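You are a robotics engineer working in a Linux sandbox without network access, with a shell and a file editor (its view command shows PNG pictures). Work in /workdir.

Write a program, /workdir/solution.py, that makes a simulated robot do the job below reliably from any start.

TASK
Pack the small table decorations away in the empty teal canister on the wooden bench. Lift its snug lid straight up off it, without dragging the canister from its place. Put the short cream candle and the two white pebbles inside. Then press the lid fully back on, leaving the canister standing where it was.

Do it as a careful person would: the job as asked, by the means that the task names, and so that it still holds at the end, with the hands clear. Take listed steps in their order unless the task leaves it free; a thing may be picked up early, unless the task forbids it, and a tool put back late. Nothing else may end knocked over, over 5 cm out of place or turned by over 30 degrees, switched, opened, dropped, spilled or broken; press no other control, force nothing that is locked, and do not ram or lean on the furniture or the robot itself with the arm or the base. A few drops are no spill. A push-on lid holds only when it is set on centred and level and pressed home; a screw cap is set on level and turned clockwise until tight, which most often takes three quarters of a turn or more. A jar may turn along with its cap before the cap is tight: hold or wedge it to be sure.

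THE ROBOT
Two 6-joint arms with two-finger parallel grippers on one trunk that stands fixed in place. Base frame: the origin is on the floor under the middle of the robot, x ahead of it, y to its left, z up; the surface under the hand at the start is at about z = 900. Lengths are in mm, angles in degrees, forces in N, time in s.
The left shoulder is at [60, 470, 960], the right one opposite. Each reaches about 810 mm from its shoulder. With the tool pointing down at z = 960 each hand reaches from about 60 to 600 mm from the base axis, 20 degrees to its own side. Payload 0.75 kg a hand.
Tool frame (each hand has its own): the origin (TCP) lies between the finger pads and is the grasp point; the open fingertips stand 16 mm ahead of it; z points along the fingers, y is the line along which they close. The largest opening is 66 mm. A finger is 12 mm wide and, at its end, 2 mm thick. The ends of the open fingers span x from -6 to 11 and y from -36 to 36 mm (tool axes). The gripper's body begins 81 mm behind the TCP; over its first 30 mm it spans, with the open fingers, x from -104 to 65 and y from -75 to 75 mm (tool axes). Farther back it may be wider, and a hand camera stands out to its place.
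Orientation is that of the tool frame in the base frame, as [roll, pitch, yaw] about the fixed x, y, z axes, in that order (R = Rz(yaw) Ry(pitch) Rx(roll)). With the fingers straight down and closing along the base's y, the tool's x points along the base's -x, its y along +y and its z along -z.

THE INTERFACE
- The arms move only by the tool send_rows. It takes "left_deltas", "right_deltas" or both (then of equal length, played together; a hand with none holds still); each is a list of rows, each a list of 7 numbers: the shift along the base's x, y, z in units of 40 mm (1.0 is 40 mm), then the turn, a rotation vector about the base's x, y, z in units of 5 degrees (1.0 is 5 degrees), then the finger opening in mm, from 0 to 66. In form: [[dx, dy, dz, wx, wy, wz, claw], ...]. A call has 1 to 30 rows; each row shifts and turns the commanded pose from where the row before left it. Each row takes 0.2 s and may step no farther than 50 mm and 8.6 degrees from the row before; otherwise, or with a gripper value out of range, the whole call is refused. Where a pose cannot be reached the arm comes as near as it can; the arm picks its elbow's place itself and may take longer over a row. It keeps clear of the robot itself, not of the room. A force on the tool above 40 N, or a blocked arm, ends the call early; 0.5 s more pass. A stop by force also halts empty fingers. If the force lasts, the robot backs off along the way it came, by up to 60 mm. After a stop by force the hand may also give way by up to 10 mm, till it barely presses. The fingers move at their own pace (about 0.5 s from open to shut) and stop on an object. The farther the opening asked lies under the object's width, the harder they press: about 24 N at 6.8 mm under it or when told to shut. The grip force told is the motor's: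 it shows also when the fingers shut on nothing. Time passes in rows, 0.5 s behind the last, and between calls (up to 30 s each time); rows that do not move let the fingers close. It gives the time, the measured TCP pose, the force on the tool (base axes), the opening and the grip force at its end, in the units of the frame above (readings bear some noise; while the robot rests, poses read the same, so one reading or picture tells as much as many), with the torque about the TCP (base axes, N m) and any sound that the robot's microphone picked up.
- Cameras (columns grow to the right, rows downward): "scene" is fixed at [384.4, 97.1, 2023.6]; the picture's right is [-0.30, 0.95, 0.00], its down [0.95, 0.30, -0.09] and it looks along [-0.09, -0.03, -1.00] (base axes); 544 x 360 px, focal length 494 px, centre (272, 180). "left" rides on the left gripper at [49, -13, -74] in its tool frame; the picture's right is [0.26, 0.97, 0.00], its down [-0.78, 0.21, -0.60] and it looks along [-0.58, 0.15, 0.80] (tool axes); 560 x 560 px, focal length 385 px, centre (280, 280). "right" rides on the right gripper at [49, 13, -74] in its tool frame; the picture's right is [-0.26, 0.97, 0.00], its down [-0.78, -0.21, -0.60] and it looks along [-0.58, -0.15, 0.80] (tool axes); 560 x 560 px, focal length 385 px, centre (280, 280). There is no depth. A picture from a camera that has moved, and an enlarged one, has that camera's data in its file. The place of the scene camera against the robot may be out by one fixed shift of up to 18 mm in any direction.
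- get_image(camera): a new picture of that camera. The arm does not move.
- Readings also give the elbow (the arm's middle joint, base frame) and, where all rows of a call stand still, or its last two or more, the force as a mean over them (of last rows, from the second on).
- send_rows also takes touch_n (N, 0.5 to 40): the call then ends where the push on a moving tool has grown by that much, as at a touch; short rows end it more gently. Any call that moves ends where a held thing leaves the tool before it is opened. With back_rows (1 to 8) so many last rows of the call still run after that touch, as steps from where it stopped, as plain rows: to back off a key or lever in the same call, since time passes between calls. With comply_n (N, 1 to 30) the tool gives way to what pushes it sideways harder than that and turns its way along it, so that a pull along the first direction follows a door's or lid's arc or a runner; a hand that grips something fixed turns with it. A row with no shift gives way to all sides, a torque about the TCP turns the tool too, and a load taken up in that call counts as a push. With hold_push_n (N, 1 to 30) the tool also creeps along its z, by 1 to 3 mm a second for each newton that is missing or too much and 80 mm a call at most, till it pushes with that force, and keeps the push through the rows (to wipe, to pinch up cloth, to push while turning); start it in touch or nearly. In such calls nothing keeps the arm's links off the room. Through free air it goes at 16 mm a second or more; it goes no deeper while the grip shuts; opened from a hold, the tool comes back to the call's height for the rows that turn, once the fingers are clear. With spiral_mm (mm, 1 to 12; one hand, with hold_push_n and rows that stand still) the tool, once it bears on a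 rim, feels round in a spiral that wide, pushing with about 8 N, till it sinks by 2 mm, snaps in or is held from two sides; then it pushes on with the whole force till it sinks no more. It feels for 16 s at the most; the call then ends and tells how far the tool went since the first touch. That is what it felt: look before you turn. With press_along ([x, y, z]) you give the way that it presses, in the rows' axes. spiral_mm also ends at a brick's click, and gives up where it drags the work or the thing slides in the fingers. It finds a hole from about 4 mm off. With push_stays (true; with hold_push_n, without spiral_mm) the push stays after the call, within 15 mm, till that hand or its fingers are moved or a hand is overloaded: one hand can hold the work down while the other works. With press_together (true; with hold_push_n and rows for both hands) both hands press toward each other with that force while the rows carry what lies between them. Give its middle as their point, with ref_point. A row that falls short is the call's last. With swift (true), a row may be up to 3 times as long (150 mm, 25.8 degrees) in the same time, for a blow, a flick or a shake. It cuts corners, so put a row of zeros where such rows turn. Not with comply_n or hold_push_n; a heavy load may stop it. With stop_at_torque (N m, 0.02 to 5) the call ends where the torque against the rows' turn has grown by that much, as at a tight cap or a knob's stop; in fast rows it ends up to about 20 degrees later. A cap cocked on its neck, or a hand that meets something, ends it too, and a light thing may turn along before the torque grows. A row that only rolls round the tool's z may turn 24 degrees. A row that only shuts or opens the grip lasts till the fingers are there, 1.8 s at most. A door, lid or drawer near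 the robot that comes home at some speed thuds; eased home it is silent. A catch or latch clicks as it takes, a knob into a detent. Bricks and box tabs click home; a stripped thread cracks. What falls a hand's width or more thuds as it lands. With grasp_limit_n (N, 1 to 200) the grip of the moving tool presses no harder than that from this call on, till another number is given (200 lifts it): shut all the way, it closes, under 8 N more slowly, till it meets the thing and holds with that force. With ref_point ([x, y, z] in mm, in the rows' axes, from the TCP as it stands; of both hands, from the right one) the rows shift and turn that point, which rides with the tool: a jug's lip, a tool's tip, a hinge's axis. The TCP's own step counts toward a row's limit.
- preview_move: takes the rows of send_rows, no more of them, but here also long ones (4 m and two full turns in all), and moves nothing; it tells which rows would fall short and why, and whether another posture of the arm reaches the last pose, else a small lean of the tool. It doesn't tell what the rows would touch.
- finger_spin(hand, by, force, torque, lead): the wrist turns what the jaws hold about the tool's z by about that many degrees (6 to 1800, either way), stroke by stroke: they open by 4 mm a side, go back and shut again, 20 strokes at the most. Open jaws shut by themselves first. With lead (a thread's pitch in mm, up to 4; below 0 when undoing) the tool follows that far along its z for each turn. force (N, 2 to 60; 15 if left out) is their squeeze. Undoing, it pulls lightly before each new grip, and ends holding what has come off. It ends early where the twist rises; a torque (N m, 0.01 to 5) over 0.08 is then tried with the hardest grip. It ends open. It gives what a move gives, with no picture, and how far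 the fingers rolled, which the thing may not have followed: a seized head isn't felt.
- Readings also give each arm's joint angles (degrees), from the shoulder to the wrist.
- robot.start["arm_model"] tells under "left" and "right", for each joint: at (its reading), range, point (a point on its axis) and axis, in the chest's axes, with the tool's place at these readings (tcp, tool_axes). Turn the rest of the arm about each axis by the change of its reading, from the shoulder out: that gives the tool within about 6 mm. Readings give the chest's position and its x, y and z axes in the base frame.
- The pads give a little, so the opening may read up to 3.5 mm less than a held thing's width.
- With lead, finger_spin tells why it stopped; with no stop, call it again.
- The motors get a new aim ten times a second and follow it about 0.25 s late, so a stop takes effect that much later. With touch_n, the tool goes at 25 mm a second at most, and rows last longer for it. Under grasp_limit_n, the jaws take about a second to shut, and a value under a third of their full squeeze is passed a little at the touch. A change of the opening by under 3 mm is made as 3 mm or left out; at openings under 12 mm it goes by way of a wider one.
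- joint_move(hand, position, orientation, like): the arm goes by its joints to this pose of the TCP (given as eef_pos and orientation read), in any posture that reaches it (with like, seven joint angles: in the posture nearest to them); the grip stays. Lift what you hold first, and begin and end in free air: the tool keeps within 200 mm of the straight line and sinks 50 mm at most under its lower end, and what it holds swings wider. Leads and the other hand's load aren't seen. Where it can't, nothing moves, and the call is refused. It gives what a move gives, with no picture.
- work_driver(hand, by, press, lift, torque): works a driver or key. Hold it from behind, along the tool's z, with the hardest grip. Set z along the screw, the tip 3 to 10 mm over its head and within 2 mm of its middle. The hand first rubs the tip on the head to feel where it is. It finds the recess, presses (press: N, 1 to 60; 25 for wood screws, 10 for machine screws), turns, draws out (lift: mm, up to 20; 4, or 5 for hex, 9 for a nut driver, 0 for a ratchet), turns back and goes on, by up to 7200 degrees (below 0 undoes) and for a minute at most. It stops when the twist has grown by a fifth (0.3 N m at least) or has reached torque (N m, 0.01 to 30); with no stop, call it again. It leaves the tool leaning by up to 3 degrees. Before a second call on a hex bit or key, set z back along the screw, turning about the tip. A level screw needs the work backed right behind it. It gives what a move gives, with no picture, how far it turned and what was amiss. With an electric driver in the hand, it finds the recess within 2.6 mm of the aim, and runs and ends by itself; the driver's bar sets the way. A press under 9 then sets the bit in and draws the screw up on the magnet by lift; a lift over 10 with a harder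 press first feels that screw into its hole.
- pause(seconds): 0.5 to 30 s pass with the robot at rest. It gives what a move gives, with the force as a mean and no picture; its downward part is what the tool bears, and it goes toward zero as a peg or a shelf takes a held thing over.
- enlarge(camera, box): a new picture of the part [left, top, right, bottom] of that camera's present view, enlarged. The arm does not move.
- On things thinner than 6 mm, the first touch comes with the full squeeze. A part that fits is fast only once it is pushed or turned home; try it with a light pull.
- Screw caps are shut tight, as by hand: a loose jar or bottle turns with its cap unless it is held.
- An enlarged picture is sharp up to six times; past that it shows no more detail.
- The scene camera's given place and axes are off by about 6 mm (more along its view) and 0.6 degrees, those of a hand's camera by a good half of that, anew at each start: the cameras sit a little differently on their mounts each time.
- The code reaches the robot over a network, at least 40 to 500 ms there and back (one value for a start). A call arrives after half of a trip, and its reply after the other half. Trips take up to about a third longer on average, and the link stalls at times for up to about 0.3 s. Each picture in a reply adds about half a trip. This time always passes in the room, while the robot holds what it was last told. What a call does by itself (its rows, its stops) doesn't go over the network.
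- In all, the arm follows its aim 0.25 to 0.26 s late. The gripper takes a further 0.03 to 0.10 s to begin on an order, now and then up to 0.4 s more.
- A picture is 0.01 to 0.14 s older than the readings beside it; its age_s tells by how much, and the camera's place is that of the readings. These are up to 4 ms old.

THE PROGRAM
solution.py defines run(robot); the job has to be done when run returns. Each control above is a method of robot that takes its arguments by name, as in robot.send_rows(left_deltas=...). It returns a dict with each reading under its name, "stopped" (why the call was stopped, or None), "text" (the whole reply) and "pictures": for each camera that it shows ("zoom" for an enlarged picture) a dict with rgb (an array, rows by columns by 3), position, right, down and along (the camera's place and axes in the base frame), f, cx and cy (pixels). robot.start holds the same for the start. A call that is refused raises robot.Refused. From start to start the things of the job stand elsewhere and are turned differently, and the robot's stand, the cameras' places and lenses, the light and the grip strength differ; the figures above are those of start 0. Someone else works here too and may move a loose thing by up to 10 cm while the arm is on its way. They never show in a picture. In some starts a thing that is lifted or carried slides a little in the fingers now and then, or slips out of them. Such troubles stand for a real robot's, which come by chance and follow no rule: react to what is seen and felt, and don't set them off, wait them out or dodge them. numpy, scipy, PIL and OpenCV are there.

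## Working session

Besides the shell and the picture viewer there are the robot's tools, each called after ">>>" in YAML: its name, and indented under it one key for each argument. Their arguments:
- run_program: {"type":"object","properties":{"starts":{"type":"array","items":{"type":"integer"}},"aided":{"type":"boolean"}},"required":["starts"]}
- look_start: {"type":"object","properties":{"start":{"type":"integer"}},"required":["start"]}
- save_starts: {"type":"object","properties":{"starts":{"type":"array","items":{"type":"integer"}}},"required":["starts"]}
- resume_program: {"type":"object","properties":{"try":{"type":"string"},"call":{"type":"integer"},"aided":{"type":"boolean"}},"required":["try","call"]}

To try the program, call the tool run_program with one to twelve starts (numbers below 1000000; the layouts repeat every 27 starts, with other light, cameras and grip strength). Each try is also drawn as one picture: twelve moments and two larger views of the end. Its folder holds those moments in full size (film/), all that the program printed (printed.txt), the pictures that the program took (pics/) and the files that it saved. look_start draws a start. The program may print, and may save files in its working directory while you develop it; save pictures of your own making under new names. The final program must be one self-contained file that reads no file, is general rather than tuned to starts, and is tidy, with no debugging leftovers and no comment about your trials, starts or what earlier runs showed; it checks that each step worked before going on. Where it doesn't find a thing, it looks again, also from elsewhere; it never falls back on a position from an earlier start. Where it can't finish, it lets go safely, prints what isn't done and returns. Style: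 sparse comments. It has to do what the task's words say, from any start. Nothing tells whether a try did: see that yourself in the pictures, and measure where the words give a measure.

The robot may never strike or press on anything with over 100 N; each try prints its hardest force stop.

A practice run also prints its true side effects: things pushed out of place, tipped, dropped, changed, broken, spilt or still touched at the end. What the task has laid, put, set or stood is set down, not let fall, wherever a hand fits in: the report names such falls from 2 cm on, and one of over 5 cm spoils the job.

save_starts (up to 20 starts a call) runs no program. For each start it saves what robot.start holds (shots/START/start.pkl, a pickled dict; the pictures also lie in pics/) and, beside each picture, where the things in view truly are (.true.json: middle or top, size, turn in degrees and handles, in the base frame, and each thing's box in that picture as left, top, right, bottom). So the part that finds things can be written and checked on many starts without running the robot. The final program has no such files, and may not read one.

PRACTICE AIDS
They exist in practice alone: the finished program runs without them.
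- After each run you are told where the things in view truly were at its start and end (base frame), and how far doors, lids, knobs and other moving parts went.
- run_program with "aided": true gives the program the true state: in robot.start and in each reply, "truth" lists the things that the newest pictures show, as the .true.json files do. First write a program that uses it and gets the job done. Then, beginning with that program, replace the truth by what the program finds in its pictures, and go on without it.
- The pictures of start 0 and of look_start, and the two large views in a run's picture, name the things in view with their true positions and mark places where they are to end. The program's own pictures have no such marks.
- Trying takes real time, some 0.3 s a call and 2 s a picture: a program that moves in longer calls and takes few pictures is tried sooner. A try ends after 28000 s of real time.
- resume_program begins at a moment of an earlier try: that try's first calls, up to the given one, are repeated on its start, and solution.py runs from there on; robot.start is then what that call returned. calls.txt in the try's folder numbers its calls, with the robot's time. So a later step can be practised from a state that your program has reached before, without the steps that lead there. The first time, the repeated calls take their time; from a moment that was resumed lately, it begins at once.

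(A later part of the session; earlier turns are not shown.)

>>> run_program:
  starts: [15]
  aided: true

```text
start 15: the program ran to its end; ended at 95 s after 76 calls; force stops 0; side effects: canister/cap is still touched; picture: runs/012_start15/film.png
truly, at the start (base frame, mm): canister middle [338.0, -116.0, 967.0], turned -165.0 degrees; candle middle [417.0, 99.0, 934.0], turned -123.0 degrees; pebble middle [351.0, 71.0, 910.0], turned 40.0 degrees; pebble middle [435.0, 214.0, 911.0], turned -167.0 degrees; lid middle [338.0, -116.0, 1043.0], turned -165.0 degrees; ramekin middle [590.0, -550.0, 923.0], turned -90.0 degrees; dip dish middle [580.0, 570.0, 915.0], turned -90.0 degrees; fifth drink can ring pull middle [595.0, 702.0, 1014.0], turned to -0.0 degrees (shut 0.0, open 100.0); drink can middle [590.0, 700.0, 958.0], turned -70.0 degrees; sponge middle [590.0, -680.0, 916.0]; dinner plate middle [650.0, 370.0, 912.0], turned -90.0 degrees
truly, at the end (base frame, mm): canister middle [337.0, -116.0, 967.0], turned -166.0 degrees; candle middle [417.0, 99.0, 934.0], turned -123.0 degrees; pebble middle [351.0, 71.0, 910.0], turned 40.0 degrees; pebble middle [435.0, 214.0, 911.0], turned -167.0 degrees; lid middle [333.0, -112.0, 1057.0], turned -163.0 degrees; beef patty middle [602.0, -45.0, 913.0], turned -90.0 degrees; dip dish middle [580.0, 570.0, 915.0], turned -90.0 degrees; meat tray middle [650.0, 40.0, 912.0], turned -88.0 degrees; sausage middle [656.0, 52.0, 916.0]; fifth drink can ring pull middle [595.0, 702.0, 1014.0], turned to -0.0 degrees (shut 0.0, open 100.0); tongs middle [705.0, -190.0, 915.0], turned 5.0 degrees; sausage middle [650.0, 89.0, 916.0]; beef patty middle [702.0, -45.0, 913.0], turned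 -40.0 degrees; turner middle [680.0, -300.0, 910.0], turned -3.0 degrees; drink can middle [590.0, 700.0, 958.0], turned -70.0 degrees; sausage middle [656.0, 126.0, 916.0]
truly, parts that move: fifth drink can ring pull turns from 0 (shut) to 100 (open) degrees: -0 at the start, -0 to -0 on the way, -0 at the end
[ 48.4  10.5 -71.8]
shut right p [ 344.1 -126.4 1071.3] read [ 338.1 -115.5 1068.1] z [ 0. -0. -1.] F [-5.6 -5.8  0.7] w 19.6 33.0 None ['time: 22.0', 'heard: pop']
up [-0.2 -1.2 27.6] [-13.8 -15.6 -13.5] [] 
OFFSET 0 [('canister', [338.0, -116.0, 967.0], -165.0, 0), ('lid', [339.0, -116.0, 1062.0], -164.0, 0)]
  z16 [ 0.2  0.9 16.8] [14.4 16.3  9.8] [] 
  z12 [0.2 0.1 8.7] [14.3 19.   9.7] [] 
  z8 [0.4 0.2 4.8] [14.6 19.3  9.7] [] 
  z4 [ 0.2 -0.3  1.7] [14.3 18.3  9.2] [] 
  z1 [-0.3 -0.8  1.4] [15.8 18.1 11.6] [] 
  z-2 [-0.3 -0.4  0.1] [10.5 11.2 20. ] ['heard: snap'] 
  z-4 [-0.4 -0.5  0.1] [ 4.2  3.2 17.7] [] 
  z-7 [-0.3 -0.4 -0. ] [ 4.5  6.2 28.2] [] 
    [('canister', [338.0, -116.0, 967.0], -165.0, 0), ('lid', [338.0, -116.0, 1043.0], -165.0, 0)]
 relax [-0.1 -0.1  0. ] [-13.4 -15.4   6. ] [] 
up [1.4 1.8 5.3] [-14.7 -17.8 -12.2] ['heard: pop'] 
OFFSET 2 [('canister', [337.0, -116.0, 967.0], -166.0, 0), ('lid', [336.0, -115.0, 1065.0], -165.0, 1)]
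  z16 [-1.9  2.  16.1] [2.6 2.2 7.5] [] 
  z12 [-1.9  1.7 14. ] [13.9 18.2 13.2] [] 
  z8 [-1.8  1.4 13.8] [11.8 17.1 15.4] [] 
  z4 [-2.4  1.6  3.8] [2.  4.3 7.7] [] 
  z1 [-0.6  0.7 -0.6] [1.8 1.6 8.1] [] 
  z-2 [-0.6  0.1 -1.8] [14.4 16.3 11.4] ['heard: snap'] 
  z-4 [-0.6  0.  -1.8] [12.  11.  10.6] [] 
  z-7 [-0.7  0.2 -1.9] [ 9.4  6.7 22.3] [] 
    [('canister', [337.0, -116.0, 968.0], -165.0, 0), ('lid', [337.0, -116.0, 1043.0], -164.0, 0)]
 relax [-0.7  0.1 -1.9] [ -8.3 -14.5  -1.8] [] 
up [-1.2  1.3 16.5] [-12.5 -16.4 -12.7] ['heard: pop'] 
OFFSET 4 [('canister', [337.0, -116.0, 967.0], -165.0, 0), ('lid', [335.0, -113.0, 1065.0], -164.0, 0)]
  z16 [-2.5  2.9 13.3] [4.7 6.9 6.5] [] 
  z12 [-4.   3.  12.5] [14.7 19.4  9. ] [] 
  z8 [-4.4  1.9 12.8] [13.6 18.3 13. ] [] 
  z4 [-4.6  2.4 11.9] [10.7 14.7 22.3] [] 
  z1 [-4.6  2.5 11.7] [ 5.8  9.9 29.1] [] 
    [('canister', [337.0, -116.0, 967.0], -165.0, 0), ('lid', [334.0, -113.0, 1057.0], -163.0, 0)]
 relax [-4.6  2.5 11.8] [-8.8 -7.   8.2] [] 
up [1.4 1.1 9.9] [-15.9 -16.6 -12.4] [] 
OFFSET 6 [('canister', [337.0, -116.0, 967.0], -166.0, 0), ('lid', [333.0, -112.0, 1067.0], -164.0, 1)]
  z16 [-4.7  4.4 14.6] [15.7 18.5  9.6] [] 
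  z12 [-4.5  4.5 12.5] [13.9 19.4 10.4] [] 
  z8 [-5.1  3.4 12.2] [13.  17.9 12.9] [] 
  z4 [-5.   3.6 11.9] [-0.8  3.2 11.6] [] 
  z1 [-5.   3.5 11.7] [ 5.1  7.9 27.5] [] 
    [('canister', [337.0, -116.0, 967.0], -166.0, 0), ('lid', [333.0, -112.0, 1057.0], -163.0, 0)]
 relax [-4.8  3.8 11.8] [-12.8 -12.1   4.6] []
```

```bash
cd /workdir; tail -n +9 runs/012_start15/printed.txt | head -16 | cut -c1-200
```

```text
shut right p [ 344.1 -126.4 1071.3] read [ 338.1 -115.5 1068.1] z [ 0. -0. -1.] F [-5.6 -5.8  0.7] w 19.6 33.0 None ['time: 22.0', 'heard: pop']
up [-0.2 -1.2 27.6] [-13.8 -15.6 -13.5] [] 
OFFSET 0 [('canister', [338.0, -116.0, 967.0], -165.0, 0), ('lid', [339.0, -116.0, 1062.0], -164.0, 0)]
  z16 [ 0.2  0.9 16.8] [14.4 16.3  9.8] [] 
  z12 [0.2 0.1 8.7] [14.3 19.   9.7] [] 
  z8 [0.4 0.2 4.8] [14.6 19.3  9.7] [] 
  z4 [ 0.2 -0.3  1.7] [14.3 18.3  9.2] [] 
  z1 [-0.3 -0.8  1.4] [15.8 18.1 11.6] [] 
  z-2 [-0.3 -0.4  0.1] [10.5 11.2 20. ] ['heard: snap'] 
  z-4 [-0.4 -0.5  0.1] [ 4.2  3.2 17.7] [] 
  z-7 [-0.3 -0.4 -0. ] [ 4.5  6.2 28.2] [] 
    [('canister', [338.0, -116.0, 967.0], -165.0, 0), ('lid', [338.0, -116.0, 1043.0], -165.0, 0)]
 relax [-0.1 -0.1  0. ] [-13.4 -15.4   6. ] [] 
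up [1.4 1.8 5.3] [-14.7 -17.8 -12.2] ['heard: pop'] 
OFFSET 2 [('canister', [337.0, -116.0, 967.0], -166.0, 0), ('lid', [336.0, -115.0, 1065.0], -165.0, 1)]
  z16 [-1.9  2.  16.1] [2.6 2.2 7.5] [] 
```

```bash
cd /workdir; ls -la . src dev runs; cat src/0_head.py src/1_view.py
```

```text
.:
total 60
drwxr-xr-x  8 agent agent  4096 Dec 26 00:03 .
drwxr-xr-x 22 root  root   4096 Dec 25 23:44 ..
drwxr-xr-x  2 agent agent  4096 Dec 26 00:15 dev
drwxr-xr-x  2 agent agent  4096 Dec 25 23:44 pics
drwxr-xr-x 14 agent agent  4096 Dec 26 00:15 runs
drwxr-xr-x 22 agent agent  4096 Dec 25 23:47 shots
-rw-r--r--  1 agent agent 26963 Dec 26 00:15 solution.py
drwxr-xr-x  2 agent agent  4096 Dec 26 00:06 src
drwxr-xr-x  3 agent agent  4096 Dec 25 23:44 start0

dev:
total 10884
drwxr-xr-x 2 agent agent    4096 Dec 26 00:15 .
drwxr-xr-x 8 agent agent    4096 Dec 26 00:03 ..
-rw-r--r-- 1 agent agent    6813 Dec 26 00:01 D.pkl
-rw-r--r-- 1 agent agent     949 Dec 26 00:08 a10.py
-rw-r--r-- 1 agent agent     710 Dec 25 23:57 a3.py
-rw-r--r-- 1 agent agent     882 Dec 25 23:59 a4.py
-rw-r--r-- 1 agent agent    2532 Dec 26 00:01 a5.py
-rw-r--r-- 1 agent agent     222 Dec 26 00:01 a6.py
-rw-r--r-- 1 agent agent     974 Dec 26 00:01 a7.py
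-rw-r--r-- 1 agent agent    1272 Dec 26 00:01 a8.py
-rw-r--r-- 1 agent agent    1330 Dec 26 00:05 a9.py
-rw-r--r-- 1 agent agent     467 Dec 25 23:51 cat.py
-rw-r--r-- 1 agent agent     325 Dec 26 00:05 core.py
-rw-r--r-- 1 agent agent     630 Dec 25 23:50 e1.py
-rw-r--r-- 1 agent agent     875 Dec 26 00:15 e10.py
-rw-r--r-- 1 agent agent    1201 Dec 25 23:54 e2.py
-rw-r--r-- 1 agent agent     927 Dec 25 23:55 e3.py
-rw-r--r-- 1 agent agent    1217 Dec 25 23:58 e4.py
-rw-r--r-- 1 agent agent    2911 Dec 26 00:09 e5.py
-rw-r--r-- 1 agent agent     994 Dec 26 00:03 e6.py
-rw-r--r-- 1 agent agent    2006 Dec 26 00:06 e7.py
-rw-r--r-- 1 agent agent    1467 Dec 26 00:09 e8.py
-rw-r--r-- 1 agent agent    1693 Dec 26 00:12 e9.py
-rw-r--r-- 1 agent agent    4659 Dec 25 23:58 lib0.py
-rw-r--r-- 1 agent agent 2738327 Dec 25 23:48 m1.png
-rw-r--r-- 1 agent agent 2773698 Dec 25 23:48 m2.png
-rw-r--r-- 1 agent agent     398 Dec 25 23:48 mont.py
-rw-r--r-- 1 agent agent 2743137 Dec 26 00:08 v.png
-rw-r--r-- 1 agent agent 2770608 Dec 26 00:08 v2.png

runs:
total 56
drwxr-xr-x 14 agent agent 4096 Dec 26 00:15 .
drwxr-xr-x  8 agent agent 4096 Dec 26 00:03 ..
drwxr-xr-x  3 agent agent 4096 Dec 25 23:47 002_start1
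drwxr-xr-x  4 agent agent 4096 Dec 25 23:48 003_start7
drwxr-xr-x  4 agent agent 4096 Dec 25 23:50 004_start2
drwxr-xr-x  4 agent agent 4096 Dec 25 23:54 005_start2
drwxr-xr-x  4 agent agent 4096 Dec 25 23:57 006_start3
drwxr-xr-x  4 agent agent 4096 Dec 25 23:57 006_start4
drwxr-xr-x  4 agent agent 4096 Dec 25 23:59 007_start15
drwxr-xr-x  4 agent agent 4096 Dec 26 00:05 008_start15
drwxr-xr-x  4 agent agent 4096 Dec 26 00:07 009_start15
drwxr-xr-x  4 agent agent 4096 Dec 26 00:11 010_start15
drwxr-xr-x  4 agent agent 4096 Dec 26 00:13 011_start15
drwxr-xr-x  4 agent agent 4096 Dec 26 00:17 012_start15

src:
total 44
drwxr-xr-x 2 agent agent 4096 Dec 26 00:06 .
drwxr-xr-x 8 agent agent 4096 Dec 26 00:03 ..
-rw-r--r-- 1 agent agent 1714 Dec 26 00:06 0_head.py
-rw-r--r-- 1 agent agent 6175 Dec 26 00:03 1_view.py
-rw-r--r-- 1 agent agent 4162 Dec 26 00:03 2_shapes.py
-rw-r--r-- 1 agent agent 9383 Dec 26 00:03 3_arm.py
-rw-r--r-- 1 agent agent 1743 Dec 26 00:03 4_scene.py
"""Pack the candle and the two pebbles into the teal canister and press its lid back on.

The scene camera gives a map of the bench's grain. Each hand picture is matched to that map, which tells
where the hand truly is. All places below are in the map's frame, in mm and degrees.
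"""
import cv2
import numpy as np
from scipy.optimize import least_squares
from scipy.spatial.transform import Rotation

BENCH_Z = 900.0
UP = np.array([0.0, 0.0, 1.0])

# Outlines of the round things as (radius, height) pairs; the lid's heights count from its skirt's edge.
CAN_RADIUS, CAN_HEIGHT = 53.0, 135.0
CAN = [(CAN_RADIUS, 0.0), (CAN_RADIUS, CAN_HEIGHT)]
LID = [(56.0, 0.0), (56.0, 15.5), (54.0, 18.5), (35.0, 23.0), (7.0, 26.0)]
KNOB = [(6.0, 33.0), (11.0, 37.5), (11.0, 40.5), (7.5, 44.0)]
LID_SEAT = 121.0
CANDLE = [(22.0, 0.0), (22.0, 60.0)]


class Unfinished(Exception):
    """A step could not be done."""


def norm(v):
    return float(np.linalg.norm(v))


def unit(v):
    return np.asarray(v, float) / max(norm(v), 1e-9)


def about(axis, degrees):
    return Rotation.from_euler(axis, degrees, degrees=True).as_matrix()


def turn(rotvec):
    return Rotation.from_rotvec(rotvec, degrees=True).as_matrix()


def rotvec(matrix):
    return Rotation.from_matrix(matrix).as_rotvec(degrees=True)


def heading(degrees):
    return np.array([np.cos(np.radians(degrees)), np.sin(np.radians(degrees)), 0.0])


def bearing(v):
    return float(np.degrees(np.arctan2(v[1], v[0])))


def angle_between(a, b):
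    return float(np.degrees(np.arccos(np.clip(unit(a) @ unit(b), -1, 1))))


def at_height(p, z):
    return np.array([p[0], p[1], z], float)


def apart(a, b):
    return float(np.hypot(a[0] - b[0], a[1] - b[1]))


class View:
    """A picture and its camera's pose; pixel (0, 0) is the middle of the first pixel."""

    def __init__(self, picture, position=None, axes=None):
        self.picture = picture
        self.rgb = np.ascontiguousarray(picture["rgb"])
        self.f = picture["f"]
        self.middle = np.array([picture["cx"], picture["cy"]]) - 0.5
        self.position = np.array(picture["position"] if position is None else position, float)
        self.axes = np.array([picture[k] for k in ("right", "down", "along")]).T if axes is None else axes

    def moved(self, position, axes=None):
        return View(self.picture, position, self.axes if axes is None else axes)

    def project(self, points):
        d = (np.asarray(points, float) - self.position) @ self.axes
        return self.middle + self.f * d[..., :2] / np.maximum(d[..., 2:], 1e-3)

    def sees(self, points, margin=0):
        uv = self.project(points)
        return np.all((uv >= margin) & (uv <= np.array(self.rgb.shape[1::-1]) - 1 - margin), axis=-1)

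    def rays(self, uv):
        xy = (np.asarray(uv, float) - self.middle) / self.f
        return np.concatenate([xy, np.ones_like(xy[..., :1])], -1) @ self.axes.T

    def on_level(self, uv, z):
        d = self.rays(uv)
        return self.position + d * (z - self.position[2]) / np.minimum(d[..., 2:], -1e-3)

    def sample(self, uv):
        uv = np.asarray(uv, np.float32)
        return cv2.remap(self.rgb, uv[..., 0], uv[..., 1], cv2.INTER_LINEAR)


def disc(radius):
    return cv2.getStructuringElement(cv2.MORPH_ELLIPSE, (2 * radius + 1, 2 * radius + 1))


def opened(mask, radius):
    return cv2.morphologyEx(mask.astype(np.uint8), cv2.MORPH_OPEN, disc(radius))


def closed(mask, radius):
    return cv2.morphologyEx(mask.astype(np.uint8), cv2.MORPH_CLOSE, disc(radius))


def channels(rgb):
    return np.moveaxis(np.asarray(rgb, np.float32), -1, 0)


def is_wood(rgb):
    r, g, b = channels(rgb)
    return (r > g) & (g > 0.97 * b) & (r > 85) & (g > 0.6 * r)


def is_teal(rgb):
    r, g, b = channels(rgb)
    return (np.minimum(g, b) > 1.13 * r + 10) & (b > 0.8 * g) & (g > 0.72 * b)


class Bench:
    """The bench's grain from above, a pixel to the millimetre."""

    CORNER, SHAPE = np.array([200, -640]), (500, 1240)

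    def __init__(self, views):
        x, y = np.indices(self.SHAPE) + self.CORNER[:, None, None]
        self.points = np.stack([x, y, np.full(self.SHAPE, BENCH_Z)], -1)
        self.grain = np.zeros(self.SHAPE, np.float32)
        self.rgb = np.zeros(self.SHAPE + (3,), np.uint8)
        for view in views:
            rgb, inside = self.plan(view), view.sees(self.points, 6)
            self.grain[inside], self.rgb[inside] = self.grain_of(rgb)[0][inside], rgb[inside]

    def plan(self, view):
        smooth = view.moved(view.position)
        pixels_per_mm = view.f / max(view.position[2] - BENCH_Z, 50)
        if pixels_per_mm > 1.5:
            smooth.rgb = cv2.GaussianBlur(view.rgb, (0, 0), 0.3 * pixels_per_mm)
        return smooth.sample(np.clip(view.project(self.points), -9, 2000))

    @staticmethod
    def grain_of(rgb):
        wood = cv2.erode(closed(is_wood(cv2.GaussianBlur(rgb, (0, 0), 1)), 2), disc(2)).astype(np.float32)
        level = np.log(rgb[..., :2].sum(-1, dtype=np.float32) + 10) * wood
        fine, coarse = (cv2.GaussianBlur(level, (0, 0), s) / (cv2.GaussianBlur(wood, (0, 0), s) + 1e-4) for s in (1, 4))
        return np.clip(fine - coarse, -0.08, 0.08) * wood, wood

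    def matches(self, view, reach, half=15):
        """Pairs of places: where the view puts a patch of grain, and where the map has it."""
        grain, wood = self.grain_of(self.plan(view))
        usable = cv2.blur(wood, (2 * half + 1, 2 * half + 1)) > 0.88
        usable &= np.linalg.norm(self.points - view.position, axis=-1) < 3 * (view.position[2] - BENCH_Z)
        usable[:half] = usable[-half:] = usable[:, :half] = usable[:, -half:] = False
        stride = int(np.clip(np.sqrt(usable.sum() / 450), 5, 16))
        pairs = []
        for i, j in np.argwhere(usable[::stride, ::stride]) * stride:
            a, b = max(i - half - reach, 0), max(j - half - reach, 0)
            score = cv2.matchTemplate(self.grain[a:i + half + reach + 1, b:j + half + reach + 1],
                                      grain[i - half:i + half + 1, j - half:j + half + 1], cv2.TM_CCOEFF_NORMED)
            k, m = np.unravel_index(score.argmax(), score.shape)
            if score[k, m] < 0.45 or not (0 < k < score.shape[0] - 1 and 0 < m < score.shape[1] - 1):
                continue
            before, after = score[[k - 1, k], [m, m - 1]], score[[k + 1, k], [m, m + 1]]
            sharpness = 2 * score[k, m] - before - after
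            if sharpness.min() > 0.02:
                pairs.append([(i, j), (a + k + half, b + m + half) + (after - before) / (2 * sharpness)])
        return np.array(pairs, float).reshape(-1, 2, 2) + self.CORNER

    def locate(self, view, pivot, reach):
        """Corrects a hand camera's pose. Gives it with the information matrix of a shift and turn about pivot."""
        for search, slack in ((reach, 2.5), (7, 1.2), (3, 0.8)):
            pairs = self.matches(view, search)
            if len(pairs) < 20:
                return None
            good = cv2.findHomography(pairs[:, 0].copy(), pairs[:, 1].copy(), cv2.RANSAC, slack, maxIters=4000)[1]
            pairs = pairs[good.ravel() > 0]
            if len(pairs) < 20 or np.linalg.eigvalsh(np.cov(pairs[:, 1].T))[0] < 12 ** 2:
                return None
            uv = view.project(np.c_[pairs[:, 0], np.full(len(pairs), BENCH_Z)])

            def nudged(x):
                return view.moved(pivot + x[:3] + turn(x[3:]) @ (view.position - pivot), turn(x[3:]) @ view.axes)

            fit = least_squares(lambda x: np.r_[(nudged(x).on_level(uv, BENCH_Z)[:, :2] - pairs[:, 1]).ravel(), x / 50],
                                np.zeros(6), loss="soft_l1", f_scale=0.5)
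            view, pivot = nudged(fit.x), pivot + fit.x[:3]
        if np.sqrt(np.mean(fit.fun ** 2)) > 0.6 or len(pairs) < 0.5 * len(good):
            return None
        return view, fit.jac.T @ fit.jac * 60 / len(pairs)
```

```bash
cd /workdir; cat src/2_shapes.py src/3_arm.py src/4_scene.py
```

```text
def outlines(mask, least_area):
    found = cv2.findContours(mask.astype(np.uint8), cv2.RETR_EXTERNAL, cv2.CHAIN_APPROX_NONE)[0]
    return sorted((c for c in found if cv2.contourArea(c) >= least_area), key=cv2.contourArea, reverse=True)


def edge_points(view, outline, span=3.0):
    """Points of an outline, to a fraction of a pixel, save where the robot or the picture's edge cuts it."""
    points = outline[:, 0].astype(float)
    along = np.roll(points, -3, 0) - np.roll(points, 3, 0)
    outward = along[:, ::-1] * [-1, 1] / (np.linalg.norm(along, axis=1, keepdims=True) + 1e-6)
    every = max(1, len(points) // 250)
    points, outward = points[::every], outward[::every]
    offsets = np.linspace(-span, span, 13) + 0.5
    colours = view.sample(points[:, None] + offsets[:, None] * outward[:, None]).astype(float)
    inner, outer = colours[:, :2].mean(1), colours[:, -2:].mean(1)
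    contrast = inner - outer
    share = np.einsum("nkc,nc->nk", colours - outer[:, None], contrast) / ((contrast ** 2).sum(1)[:, None] + 1)
    edge = offsets[0] + (np.clip(share, 0, 1).sum(1) - 0.5) * (offsets[1] - offsets[0])
    inside = np.all((points > span + 1) & (points < np.array(view.rgb.shape[1::-1]) - span - 2), axis=1)
    keep = inside & (outer.max(1) > 80) & (np.linalg.norm(contrast, axis=1) > 20)
    return (points + edge[:, None] * outward)[keep]


def miss_round(view, uv, profile, foot, axis=UP):
    """How far each pixel's ray passes outside a convex round solid; below zero it goes through."""
    radius, height = np.array(profile).T
    count = np.maximum(1, np.ceil(np.diff(height) / 2.0)).astype(int)
    steps = np.concatenate([k + np.arange(n) / n for k, n in enumerate(count)] + [[len(count)]])
    radius, height = (np.interp(steps, np.arange(len(profile)), v) for v in (radius, height))
    rays = view.rays(uv)
    rays /= np.linalg.norm(rays, axis=1, keepdims=True)
    start, climb = view.position - foot, rays @ axis
    climb = np.where(abs(climb) < 1e-3, 1e-3, climb)
    radial = start + ((height - start @ axis) / climb[:, None])[..., None] * rays[:, None] - height[:, None] * axis
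    distance = np.linalg.norm(radial, axis=-1)
    nearest = np.argmin(distance - radius, axis=1)
    rows = np.arange(len(rays))
    slant = np.einsum("nc,nc->n", radial[rows, nearest], rays) / np.maximum(distance[rows, nearest], 1e-6)
    return (distance[rows, nearest] - radius[nearest]) / np.sqrt(1 + (slant / climb) ** 2)


def fit_round(view, parts, foot, axis=UP, rise=0.0, lean=0.0):
    """Fits a round thing to outlines. parts pairs edge points with the solids that may give them.

    rise (mm) and lean (degrees) tell how far its height and axis may be off. Gives foot, axis and the share
    of the points that fit.
    """
    across = np.linalg.svd(np.array([axis]))[2][1:]

    def placed(x):
        return foot + [x[0], x[1], x[2] * rise], turn(x[3:] * lean @ across) @ axis

    def misses(x):
        return np.concatenate([np.min([miss_round(view, uv, [(r, h + up) for r, h in solid], *placed(x))
                                       for solid, up in solids], axis=0) for uv, solids in parts])

    grain = max(0.35, 0.7 * norm(foot - view.position) / view.f)
    x = np.zeros(5)
    for loss, scale in (("soft_l1", 3 * grain), ("cauchy", grain)):
        x = least_squares(lambda x: np.r_[misses(x), 0.3 * x[2:]], x, loss=loss, f_scale=scale, max_nfev=40).x
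    return *placed(x), float(np.mean(abs(misses(x)) < 2.5 * grain))


def teal_outlines(view, least_area=300):
    return outlines(opened(is_teal(cv2.GaussianBlur(view.rgb, (0, 0), 1)), 2), least_area)


def knob_points(view, foot, axis=UP):
    """The knob's outline, where it stands out against the lid."""
    head = foot + axis * KNOB[1][1]
    size = view.f * KNOB[1][0] / norm(head - view.position)
    r, g, b = channels(cv2.GaussianBlur(view.rgb, (0, 0), 0.8))
    for outline in outlines(opened((r > g) & (r > 1.15 * b) & (r > 75), 2), 0.8 * size ** 2):
        if cv2.contourArea(outline) < 5 * size ** 2 and norm(outline[:, 0].mean(0) - view.project(head)) < 2 * size:
            return edge_points(view, outline, 2.0)
    return np.zeros((0, 2))


SHOULDER = {"left": np.array([60.0, 470.0, 960.0]), "right": np.array([60.0, -470.0, 960.0])}
UPPER_ARM, FOREARM, HAND, ELBOW_BEND = 305.85, 300.0, 199.7, 11.23
WRIST_TO_TOOL = np.array([[0.0, 0, 1], [0, 1, 0], [-1, 0, 0]])
STRETCH = 585.0
PLAY = np.array([0.16, 0.88, 0.48, 0.12, 0.3, 0.12])
SAG = np.array([0.0, -0.3, -0.5, 0.0, 0.1, 0.0])
LEVER = np.array([500.0, 500, 350, 200, 200, 60]) * np.pi / 180
OPEN = 66.0
FINGERTIP = 16.0


def forward(side, q):
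    axes = about("z", q[0])
    p = SHOULDER[side] + axes @ about("y", q[1] + ELBOW_BEND)[:, 2] * UPPER_ARM
    axes = axes @ about("y", q[1] + q[2] - 90)
    p = p + axes[:, 0] * FOREARM
    axes = axes @ about("XYX", q[3:])
    return p + axes[:, 0] * HAND, axes @ WRIST_TO_TOOL


def inverse(side, p, axes):
    wrist = p - axes[:, 2] * HAND - SHOULDER[side]
    d = np.clip(norm(wrist), 50, UPPER_ARM + FOREARM - 3)
    rise = np.degrees(np.arctan2(wrist[2], np.hypot(*wrist[:2])))
    upper = rise + np.degrees(np.arccos((UPPER_ARM ** 2 + d * d - FOREARM ** 2) / (2 * UPPER_ARM * d)))
    fore = rise - np.degrees(np.arccos((FOREARM ** 2 + d * d - UPPER_ARM ** 2) / (2 * FOREARM * d)))
    rest = about("ZY", [bearing(wrist), -fore]).T @ axes @ WRIST_TO_TOOL.T
    shoulder = 90 - upper - ELBOW_BEND
    return np.r_[bearing(wrist), shoulder, 90 - fore - shoulder, Rotation.from_matrix(rest).as_euler("XYX", degrees=True)]


def tool_axes(toward, lean=0.0, spin=0.0):
    """Fingers down, then spun about their own line and leaned so that they point toward that bearing."""
    return about("ZYZ", [toward, -lean, spin]) @ np.diag([-1.0, 1, -1])


def fingertip_corners(rgb, side):
    """Pixels of the four inner corners of the open fingertips."""
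    value = cv2.GaussianBlur(rgb.max(-1).astype(np.float32), (0, 0), 0.7)
    dark = opened(cv2.resize(value[:, ::-1] if side == "left" else value, None, fx=3, fy=3) < 105, 4)
    corners = []
    for (left, top, right, bottom), ways in (((80, 180, 230, 330), ((0.2, -1), (1, -0.15))),
                                             ((345, 120, 490, 265), ((-0.65, -0.75), (-1, 0.25)))):
        found = outlines(dark[3 * top:3 * bottom, 3 * left:3 * right], 5000)
        if not found:
            return None
        points = (found[0][:, 0] + 0.5) / 3 - 0.5 + (left, top)
        corners += [points[points @ way > (points @ way).max() - 0.3].mean(0) for way in ways]
    return np.array(corners) * [-1, 1] + [rgb.shape[1] - 1, 0] if side == "left" else np.array(corners)


class Arm:
    """One arm. p and axes are the tool's true pose: the readings plus an error learnt from the pictures."""

    def __init__(self, robot, side):
        self.robot, self.side, self.bench = robot, side, None
        self.grip = OPEN
        self.slack, self.play = np.zeros(6), PLAY.copy()
        self.information, self.evidence = np.eye(23), np.zeros(23)
        self.error, self.sightings = np.zeros(23), 0
        self.read(robot.start)
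        view = View(robot.start["pictures"][side])
        self.camera_axes = self.read_axes.T @ view.axes
        self.camera_place, self.camera_places = self.read_axes.T @ (view.position - self.read_p), []
        self.measure_camera(view)

    def read(self, reply):
        self.reply = reply
        self.read_p = np.array(reply[self.side + "_eef_pos"], float)
        self.read_axes = about("xyz", reply[self.side + "_orientation"])
        self.q = inverse(self.side, self.read_p, self.read_axes)
        self.width = reply[self.side + "_grip_width"]
        self.force = np.array(reply[self.side + "_force"], float)
        self.p, self.axes = self.true_pose(self.read_p, self.read_axes)

    def error_modes(self, p, axes):
        """Shifts and turns of the tool from joint offsets, sag, the map's own error and the tool's mounting."""
        q = inverse(self.side, p, axes)
        p, axes = forward(self.side, q)
        nudged = [forward(self.side, q + d) for d in 0.01 * np.eye(6)]
        joints = 100 * np.array([np.r_[a - p, rotvec(b @ axes.T)] for a, b in nudged]).T
        eye, zero, arm = np.eye(3), np.zeros((3, 3)), p - [400, 0, BENCH_Z]
        return np.hstack([2 * joints, joints[:, 1:5] * joints[2, 1:5] / 5, np.vstack([15 * eye, zero]),
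                          0.7 * np.vstack([np.radians(np.cross(eye, arm).T), eye]), np.r_[0.01 * arm, 0, 0, 0][:, None],
                          np.vstack([4 * axes, zero]), np.vstack([zero, 2 * axes])])

    def true_pose(self, p, axes):
        off = self.error_modes(p, axes) @ self.error
        return p + off[:3], turn(off[3:]) @ axes

    def as_read(self, p, axes):
        read = p, axes
        for _ in range(3):
            off = self.error_modes(*read) @ self.error
            read = p - off[:3], turn(-off[3:]) @ axes
        return read

    def measure_camera(self, view):
        """Finds the camera's place on the hand from the open fingertips."""
        seen = fingertip_corners(view.rgb, self.side) if self.width > OPEN - 1 else None
        if seen is None:
            return
        half = self.width / 2 * (1 if self.side == "right" else -1)
        corners = [(x, y, FINGERTIP) for y in (-half, half) for x in (7.4, -2.1)]
        fit = least_squares(lambda x: (view.moved(x, self.camera_axes).project(corners) - seen).ravel(), self.camera_place)
        if abs(fit.fun).max() < 3.5:
            self.camera_places.append(fit.x)
            self.camera_place = np.median(self.camera_places, axis=0)

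    def posed(self, view):
        return view.moved(self.p + self.axes @ self.camera_place, self.axes @ self.camera_axes)

    def look(self, learn=True):
        view = View(self.robot.get_image(camera=self.side)["pictures"][self.side])
        if learn:
            self.learn(view)
        return self.posed(view)

    def learn(self, view):
        """Refines the error model from the bench's grain in a picture taken at the present pose."""
        self.measure_camera(view)
        found = self.bench.locate(self.posed(view), self.p, 25 if self.sightings else 75)
        if found is None:
            return False
        view, information = found
        axes = view.axes @ self.camera_axes.T
        off = np.r_[view.position - axes @ self.camera_place - self.read_p, rotvec(axes @ self.read_axes.T)]
        if self.sightings >= 3 and norm(off[:3] + self.read_p - self.p) > 12:
            return False
        weight = np.linalg.inv(np.linalg.inv(information) + np.diag([0.4, 0.4, 0.4, 0.1, 0.1, 0.1]) ** 2)
        modes = self.error_modes(self.read_p, self.read_axes)
        self.information += modes.T @ weight @ modes
        self.evidence += modes.T @ weight @ off
        self.error = np.linalg.solve(self.information, self.evidence)
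        self.sightings += 1
        self.read(self.reply)
        return True

    def send(self, path, rest=0, fine=False, **options):
        """Runs through these joint angles; each joint's aim leads by the play that friction gives it."""
        q, slack = self.q, self.slack
        aim = q + SAG + slack
        p, axes = forward(self.side, aim)
        rows = []
        for goal in path:
            moving = abs(goal - q) * LEVER > 0.25
            lead = np.sign(goal - q) * self.play
            slack = np.where(moving, lead + (0.15 * (slack - lead) if fine else 0), slack)
            q = np.where(moving, goal, q)
            aim = q + SAG + slack
            next_p, next_axes = forward(self.side, aim)
            rows.append(np.r_[(next_p - p) / 40, rotvec(next_axes @ axes.T) / 5, self.grip].tolist())
            p, axes = next_p, next_axes
        rows += [[0.0] * 6 + [float(self.grip)]] * rest
        self.read(self.robot.send_rows(**{self.side + "_deltas": rows}, **options))
        self.slack = np.clip(aim - SAG - self.q, -self.play, self.play)
        return self.reply["stopped"]

    def move(self, p, axes=None, step=25.0, within=None, **options):
        """Goes straight to a true pose; tells why it was stopped, if it was."""
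        p, axes = self.as_read(np.array(p, float), self.axes if axes is None else axes)
        shift, spin = p - self.read_p, rotvec(axes @ self.read_axes.T)
        count = int(np.ceil(max(norm(shift) / step, norm(spin) / 5, 1)))
        path = [inverse(self.side, self.read_p + shift * k, turn(spin * k) @ self.read_axes)
                for k in np.arange(1, count + 1) / count]
        for k in range(0, count, 28):
            stopped = self.send(path[k:k + 28], **options)
            if stopped:
                return stopped
        for _ in range(5 if within else 0):
            if norm(self.read_p - p) < within:
                break
            stopped = self.send(path[-1:], fine=True, **options)
            if stopped:
                return stopped
        return None

    def set_grip(self, width, rest=3, **options):
        self.grip = float(width)
        self.send([], rest, **options)

    def reaches(self, p, axes):
        p, axes = self.as_read(p, axes)
        return norm(p - axes[:, 2] * HAND - SHOULDER[self.side]) <= STRETCH

    def facing(self, p):
        return bearing(p - SHOULDER[self.side])

    def lean_for(self, p, spin=0.0, least=0.0):
        """The most upright axes with which the arm gets to p."""
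        for lean in np.arange(least, 75, 2.5):
            axes = tool_axes(self.facing(p), lean, spin)
            if self.reaches(p, axes):
                break
        return axes


class Overhead:
    """The scene camera."""

    def __init__(self, robot):
        self.robot, self.shift = robot, np.zeros(3)
        self.whole = View(robot.start["pictures"]["scene"])

    def placed(self, picture):
        return View(picture, picture["position"] + self.shift)

    def look(self):
        self.whole = self.placed(self.robot.get_image(camera="scene")["pictures"]["scene"])
        return self.whole

    def enlarged(self, middle, times):
        size = np.array(self.whole.rgb.shape[1::-1])
        box = np.round(size / times)
        corner = np.clip(np.round(middle - box / 2), 0, size - box)
        reply = self.robot.enlarge(camera="scene", box=[int(v) for v in np.r_[corner, corner + box]])
        return self.placed(reply["pictures"]["zoom"])

    def close_up(self, p, across=260.0):
        pixels = across * self.whole.f / norm(p - self.whole.position)
        return self.enlarged(self.whole.project(p), min(6.0, self.whole.rgb.shape[0] / pixels))

    def cover(self, points, times=2.7):
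        """Enlarged pictures that show all of these points."""
        uv = self.whole.project(points[self.whole.sees(points)])
        size = np.array(self.whole.rgb.shape[1::-1])
        box = size / times
        middles = np.array([(u, v) for u in np.linspace(box[0] / 2, size[0] - box[0] / 2, 21)
                            for v in np.linspace(box[1] / 2, size[1] - box[1] / 2, 21)])
        shown = np.all(abs(np.clip(uv, 6, size - 7) - middles[:, None]) < box / 2 - 4, axis=-1)
        views = []
        while shown.sum(1).max() > 0.01 * len(uv):
            best = shown.sum(1).argmax()
            views.append(self.enlarged(middles[best], times))
            shown &= ~shown[best]
        return views
```

```bash
cd /workdir; cat dev/e5.py dev/e10.py dev/core.py dev/cat.py
```

```text
import pickle,time
np.set_printoptions(precision=1,suppress=True,linewidth=160)
def tr(robot,tag,*names):
    r=robot.get_image(camera='scene')
    print(tag,[(x['name'],x['centre'],x.get('yaw'),x.get('tilt')) for x in r.get('truth',[]) if x['name'] in names])
def st(A,tag): print(tag,A.side,'p',A.p,'read',A.read_p,'z',A.axes[:,2].round(2),'F',A.force,'w',A.width,A.reply[A.side+'_finger_force'],A.reply['stopped'],[l for l in A.reply['text'].split('\n') if not l.startswith(('left','right','chest'))])
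def setup(robot):
    S=Overhead(robot);v=S.whole
    o=teal_outlines(v,100)[0];c=v.on_level(o[:,0].mean(0),1000)
    z=S.close_up(c,200);o=teal_outlines(z)[0];uv=edge_points(z,o)
    foot,ax,sh=fit_round(z,[(uv,[(CAN,0),(LID,LID_SEAT)])],at_height(c,BENCH_Z),rise=20)
    print('scene can',foot,sh)
    S.shift[2]=BENCH_Z-foot[2];S.whole=S.whole.moved(S.whole.position+S.shift);foot[2]=BENCH_Z
    pts=np.array([(x,y,BENCH_Z) for x in range(270,640,20) for y in range(-480,460,20)])
    views=S.cover(pts);print(len(views),'tiles')
    B=Bench(views);R=Arm(robot,'right');L=Arm(robot,'left');R.bench=L.bench=B
    for A in (R,L):
        print(A.learn(View(robot.start['pictures'][A.side])),A.camera_place,A.camera_places);st(A,'start')
    return S,B,R,L,foot,views
def lidfit(A,can,log=None):
    v=A.look();uv=np.vstack([edge_points(v,o) for o in teal_outlines(v,3000)]);kp=knob_points(v,can+UP*LID_SEAT)
    a=fit_round(v,[(uv,[(CAN,0),(LID,LID_SEAT)])],can,rise=5)
    b=fit_round(v,[(uv,[(CAN,0),(LID,LID_SEAT)]),(kp,[(KNOB,LID_SEAT)])],can,rise=5,lean=3)
    print('  lid',a[0],round(a[2],2),'with knob',b[0],b[0]+b[1]*140,(b[1]*57).round(1),round(b[2],2),len(uv),len(kp),A.sightings,A.camera_place)
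    if log is not None: log.append(v)
    return at_height(a[0],BENCH_Z)
def probe(A,p,ax,zmin,tag,step=2.,lim=13):
    A.move(p,ax,within=1);A.move(p-UP*3,ax);f0=A.force[2];z=p[2]-3
    while z>zmin:
        z-=step;A.move(at_height(p,z),ax)
        if A.force[2]-f0>lim or A.p[2]-z>3.5:break
    print(tag,'aim',z,'p',A.p,'off',A.p[:2]-p[:2],'F',A.force,'f0',f0,'w',A.width)
def lid_off(robot,R,can):
    ax=R.lean_for(at_height(can,1105))
    p=at_height(can,1130)-heading(R.facing(can))*70
    R.move(at_height(R.p,1150));R.move(p,ax);can=lidfit(R,can)
    R.move(at_height(can,1105),ax);can=lidfit(R,can)
    g=at_height(can,1070)-ax[:,0]*2
    R.move(g,ax,step=6,within=.8)
    R.set_grip(30);R.set_grip(0)
    R.move(g+UP*40,ax,step=3)
    spot=np.array([can[0]+20,can[1]-200,0]);ax2=about('z',R.facing(spot)-R.facing(can))@ax
    R.move(at_height(spot,1110),ax2);R.move(at_height(spot,960),ax2,within=1.5);R.move(at_height(spot,948),ax2,step=3)
    R.set_grip(40);R.move(at_height(spot,990),ax2,step=10);R.set_grip(66);R.look()
    R.move(at_height(spot,1110),ax2)
    return can,spot
def TT(robot,name):
    return [x for x in robot.get_image(camera='scene')['truth'] if x['name']==name]
def run(robot):
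    S,B,R,L,can,views=setup(robot)
    ax=R.lean_for(at_height(can,1105))
    p=at_height(can,1130)-heading(R.facing(can))*70
    R.move(at_height(R.p,1150));R.move(p,ax);can=lidfit(R,can)
    R.move(at_height(can,1105),ax);can=lidfit(R,can)
    g=at_height(can,1071)-ax[:,0]*2
    R.move(g,ax,step=6,within=.8)
    R.set_grip(30);R.set_grip(0);st(R,'shut')
    def s(tag):
        print(tag,(R.p-g),R.force,[l for l in R.reply['text'].split('\n') if 'heard' in l],R.reply['stopped'] or '')
    for dx in (0,2,4,6):
        R.move(g+UP*25,ax,step=3);s('up');o=ax[:,1]*dx
        R.move(g+UP*20+o,ax,within=.7);tr(robot,'OFFSET %d'%dx,'lid','canister')
        for z in (16,12,8,4,1,-2,-4,-7):
            R.move(g+UP*z+o,ax,step=2);s('  z%d'%z)
            if R.force[2]>26:break
        tr(robot,'   ','lid','canister')
        R.move(R.p+UP*.5);s(' relax')
import glob,pickle,json,sys
for _f in sorted(glob.glob('/workdir/src/*.py')): exec(compile(open(_f).read(),_f,'exec'))
from PIL import Image
np.set_printoptions(precision=1,suppress=True,linewidth=160)
def load(path):
    p=json.load(open(path[:-4]+'.json'));p['rgb']=np.array(Image.open(path).convert('RGB'));return View(p)
import sys
from PIL import Image,ImageDraw
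out=sys.argv[1];n=int(sys.argv[2]);fs=sys.argv[3:]
ims=[Image.open(f).convert('RGB') for f in fs]
w=max(i.width for i in ims);h=max(i.height for i in ims)
W=Image.new('RGB',(w*min(n,len(ims)),h*((len(ims)+n-1)//n)))
for k,i in enumerate(ims):
    ImageDraw.Draw(i).text((4,4),fs[k].split('/')[-1],fill='red');W.paste(i,(w*(k%n),h*(k//n)))
if W.width>1700: W=W.resize((1700,W.height*1700//W.width),Image.LANCZOS)
W.save(out)
```

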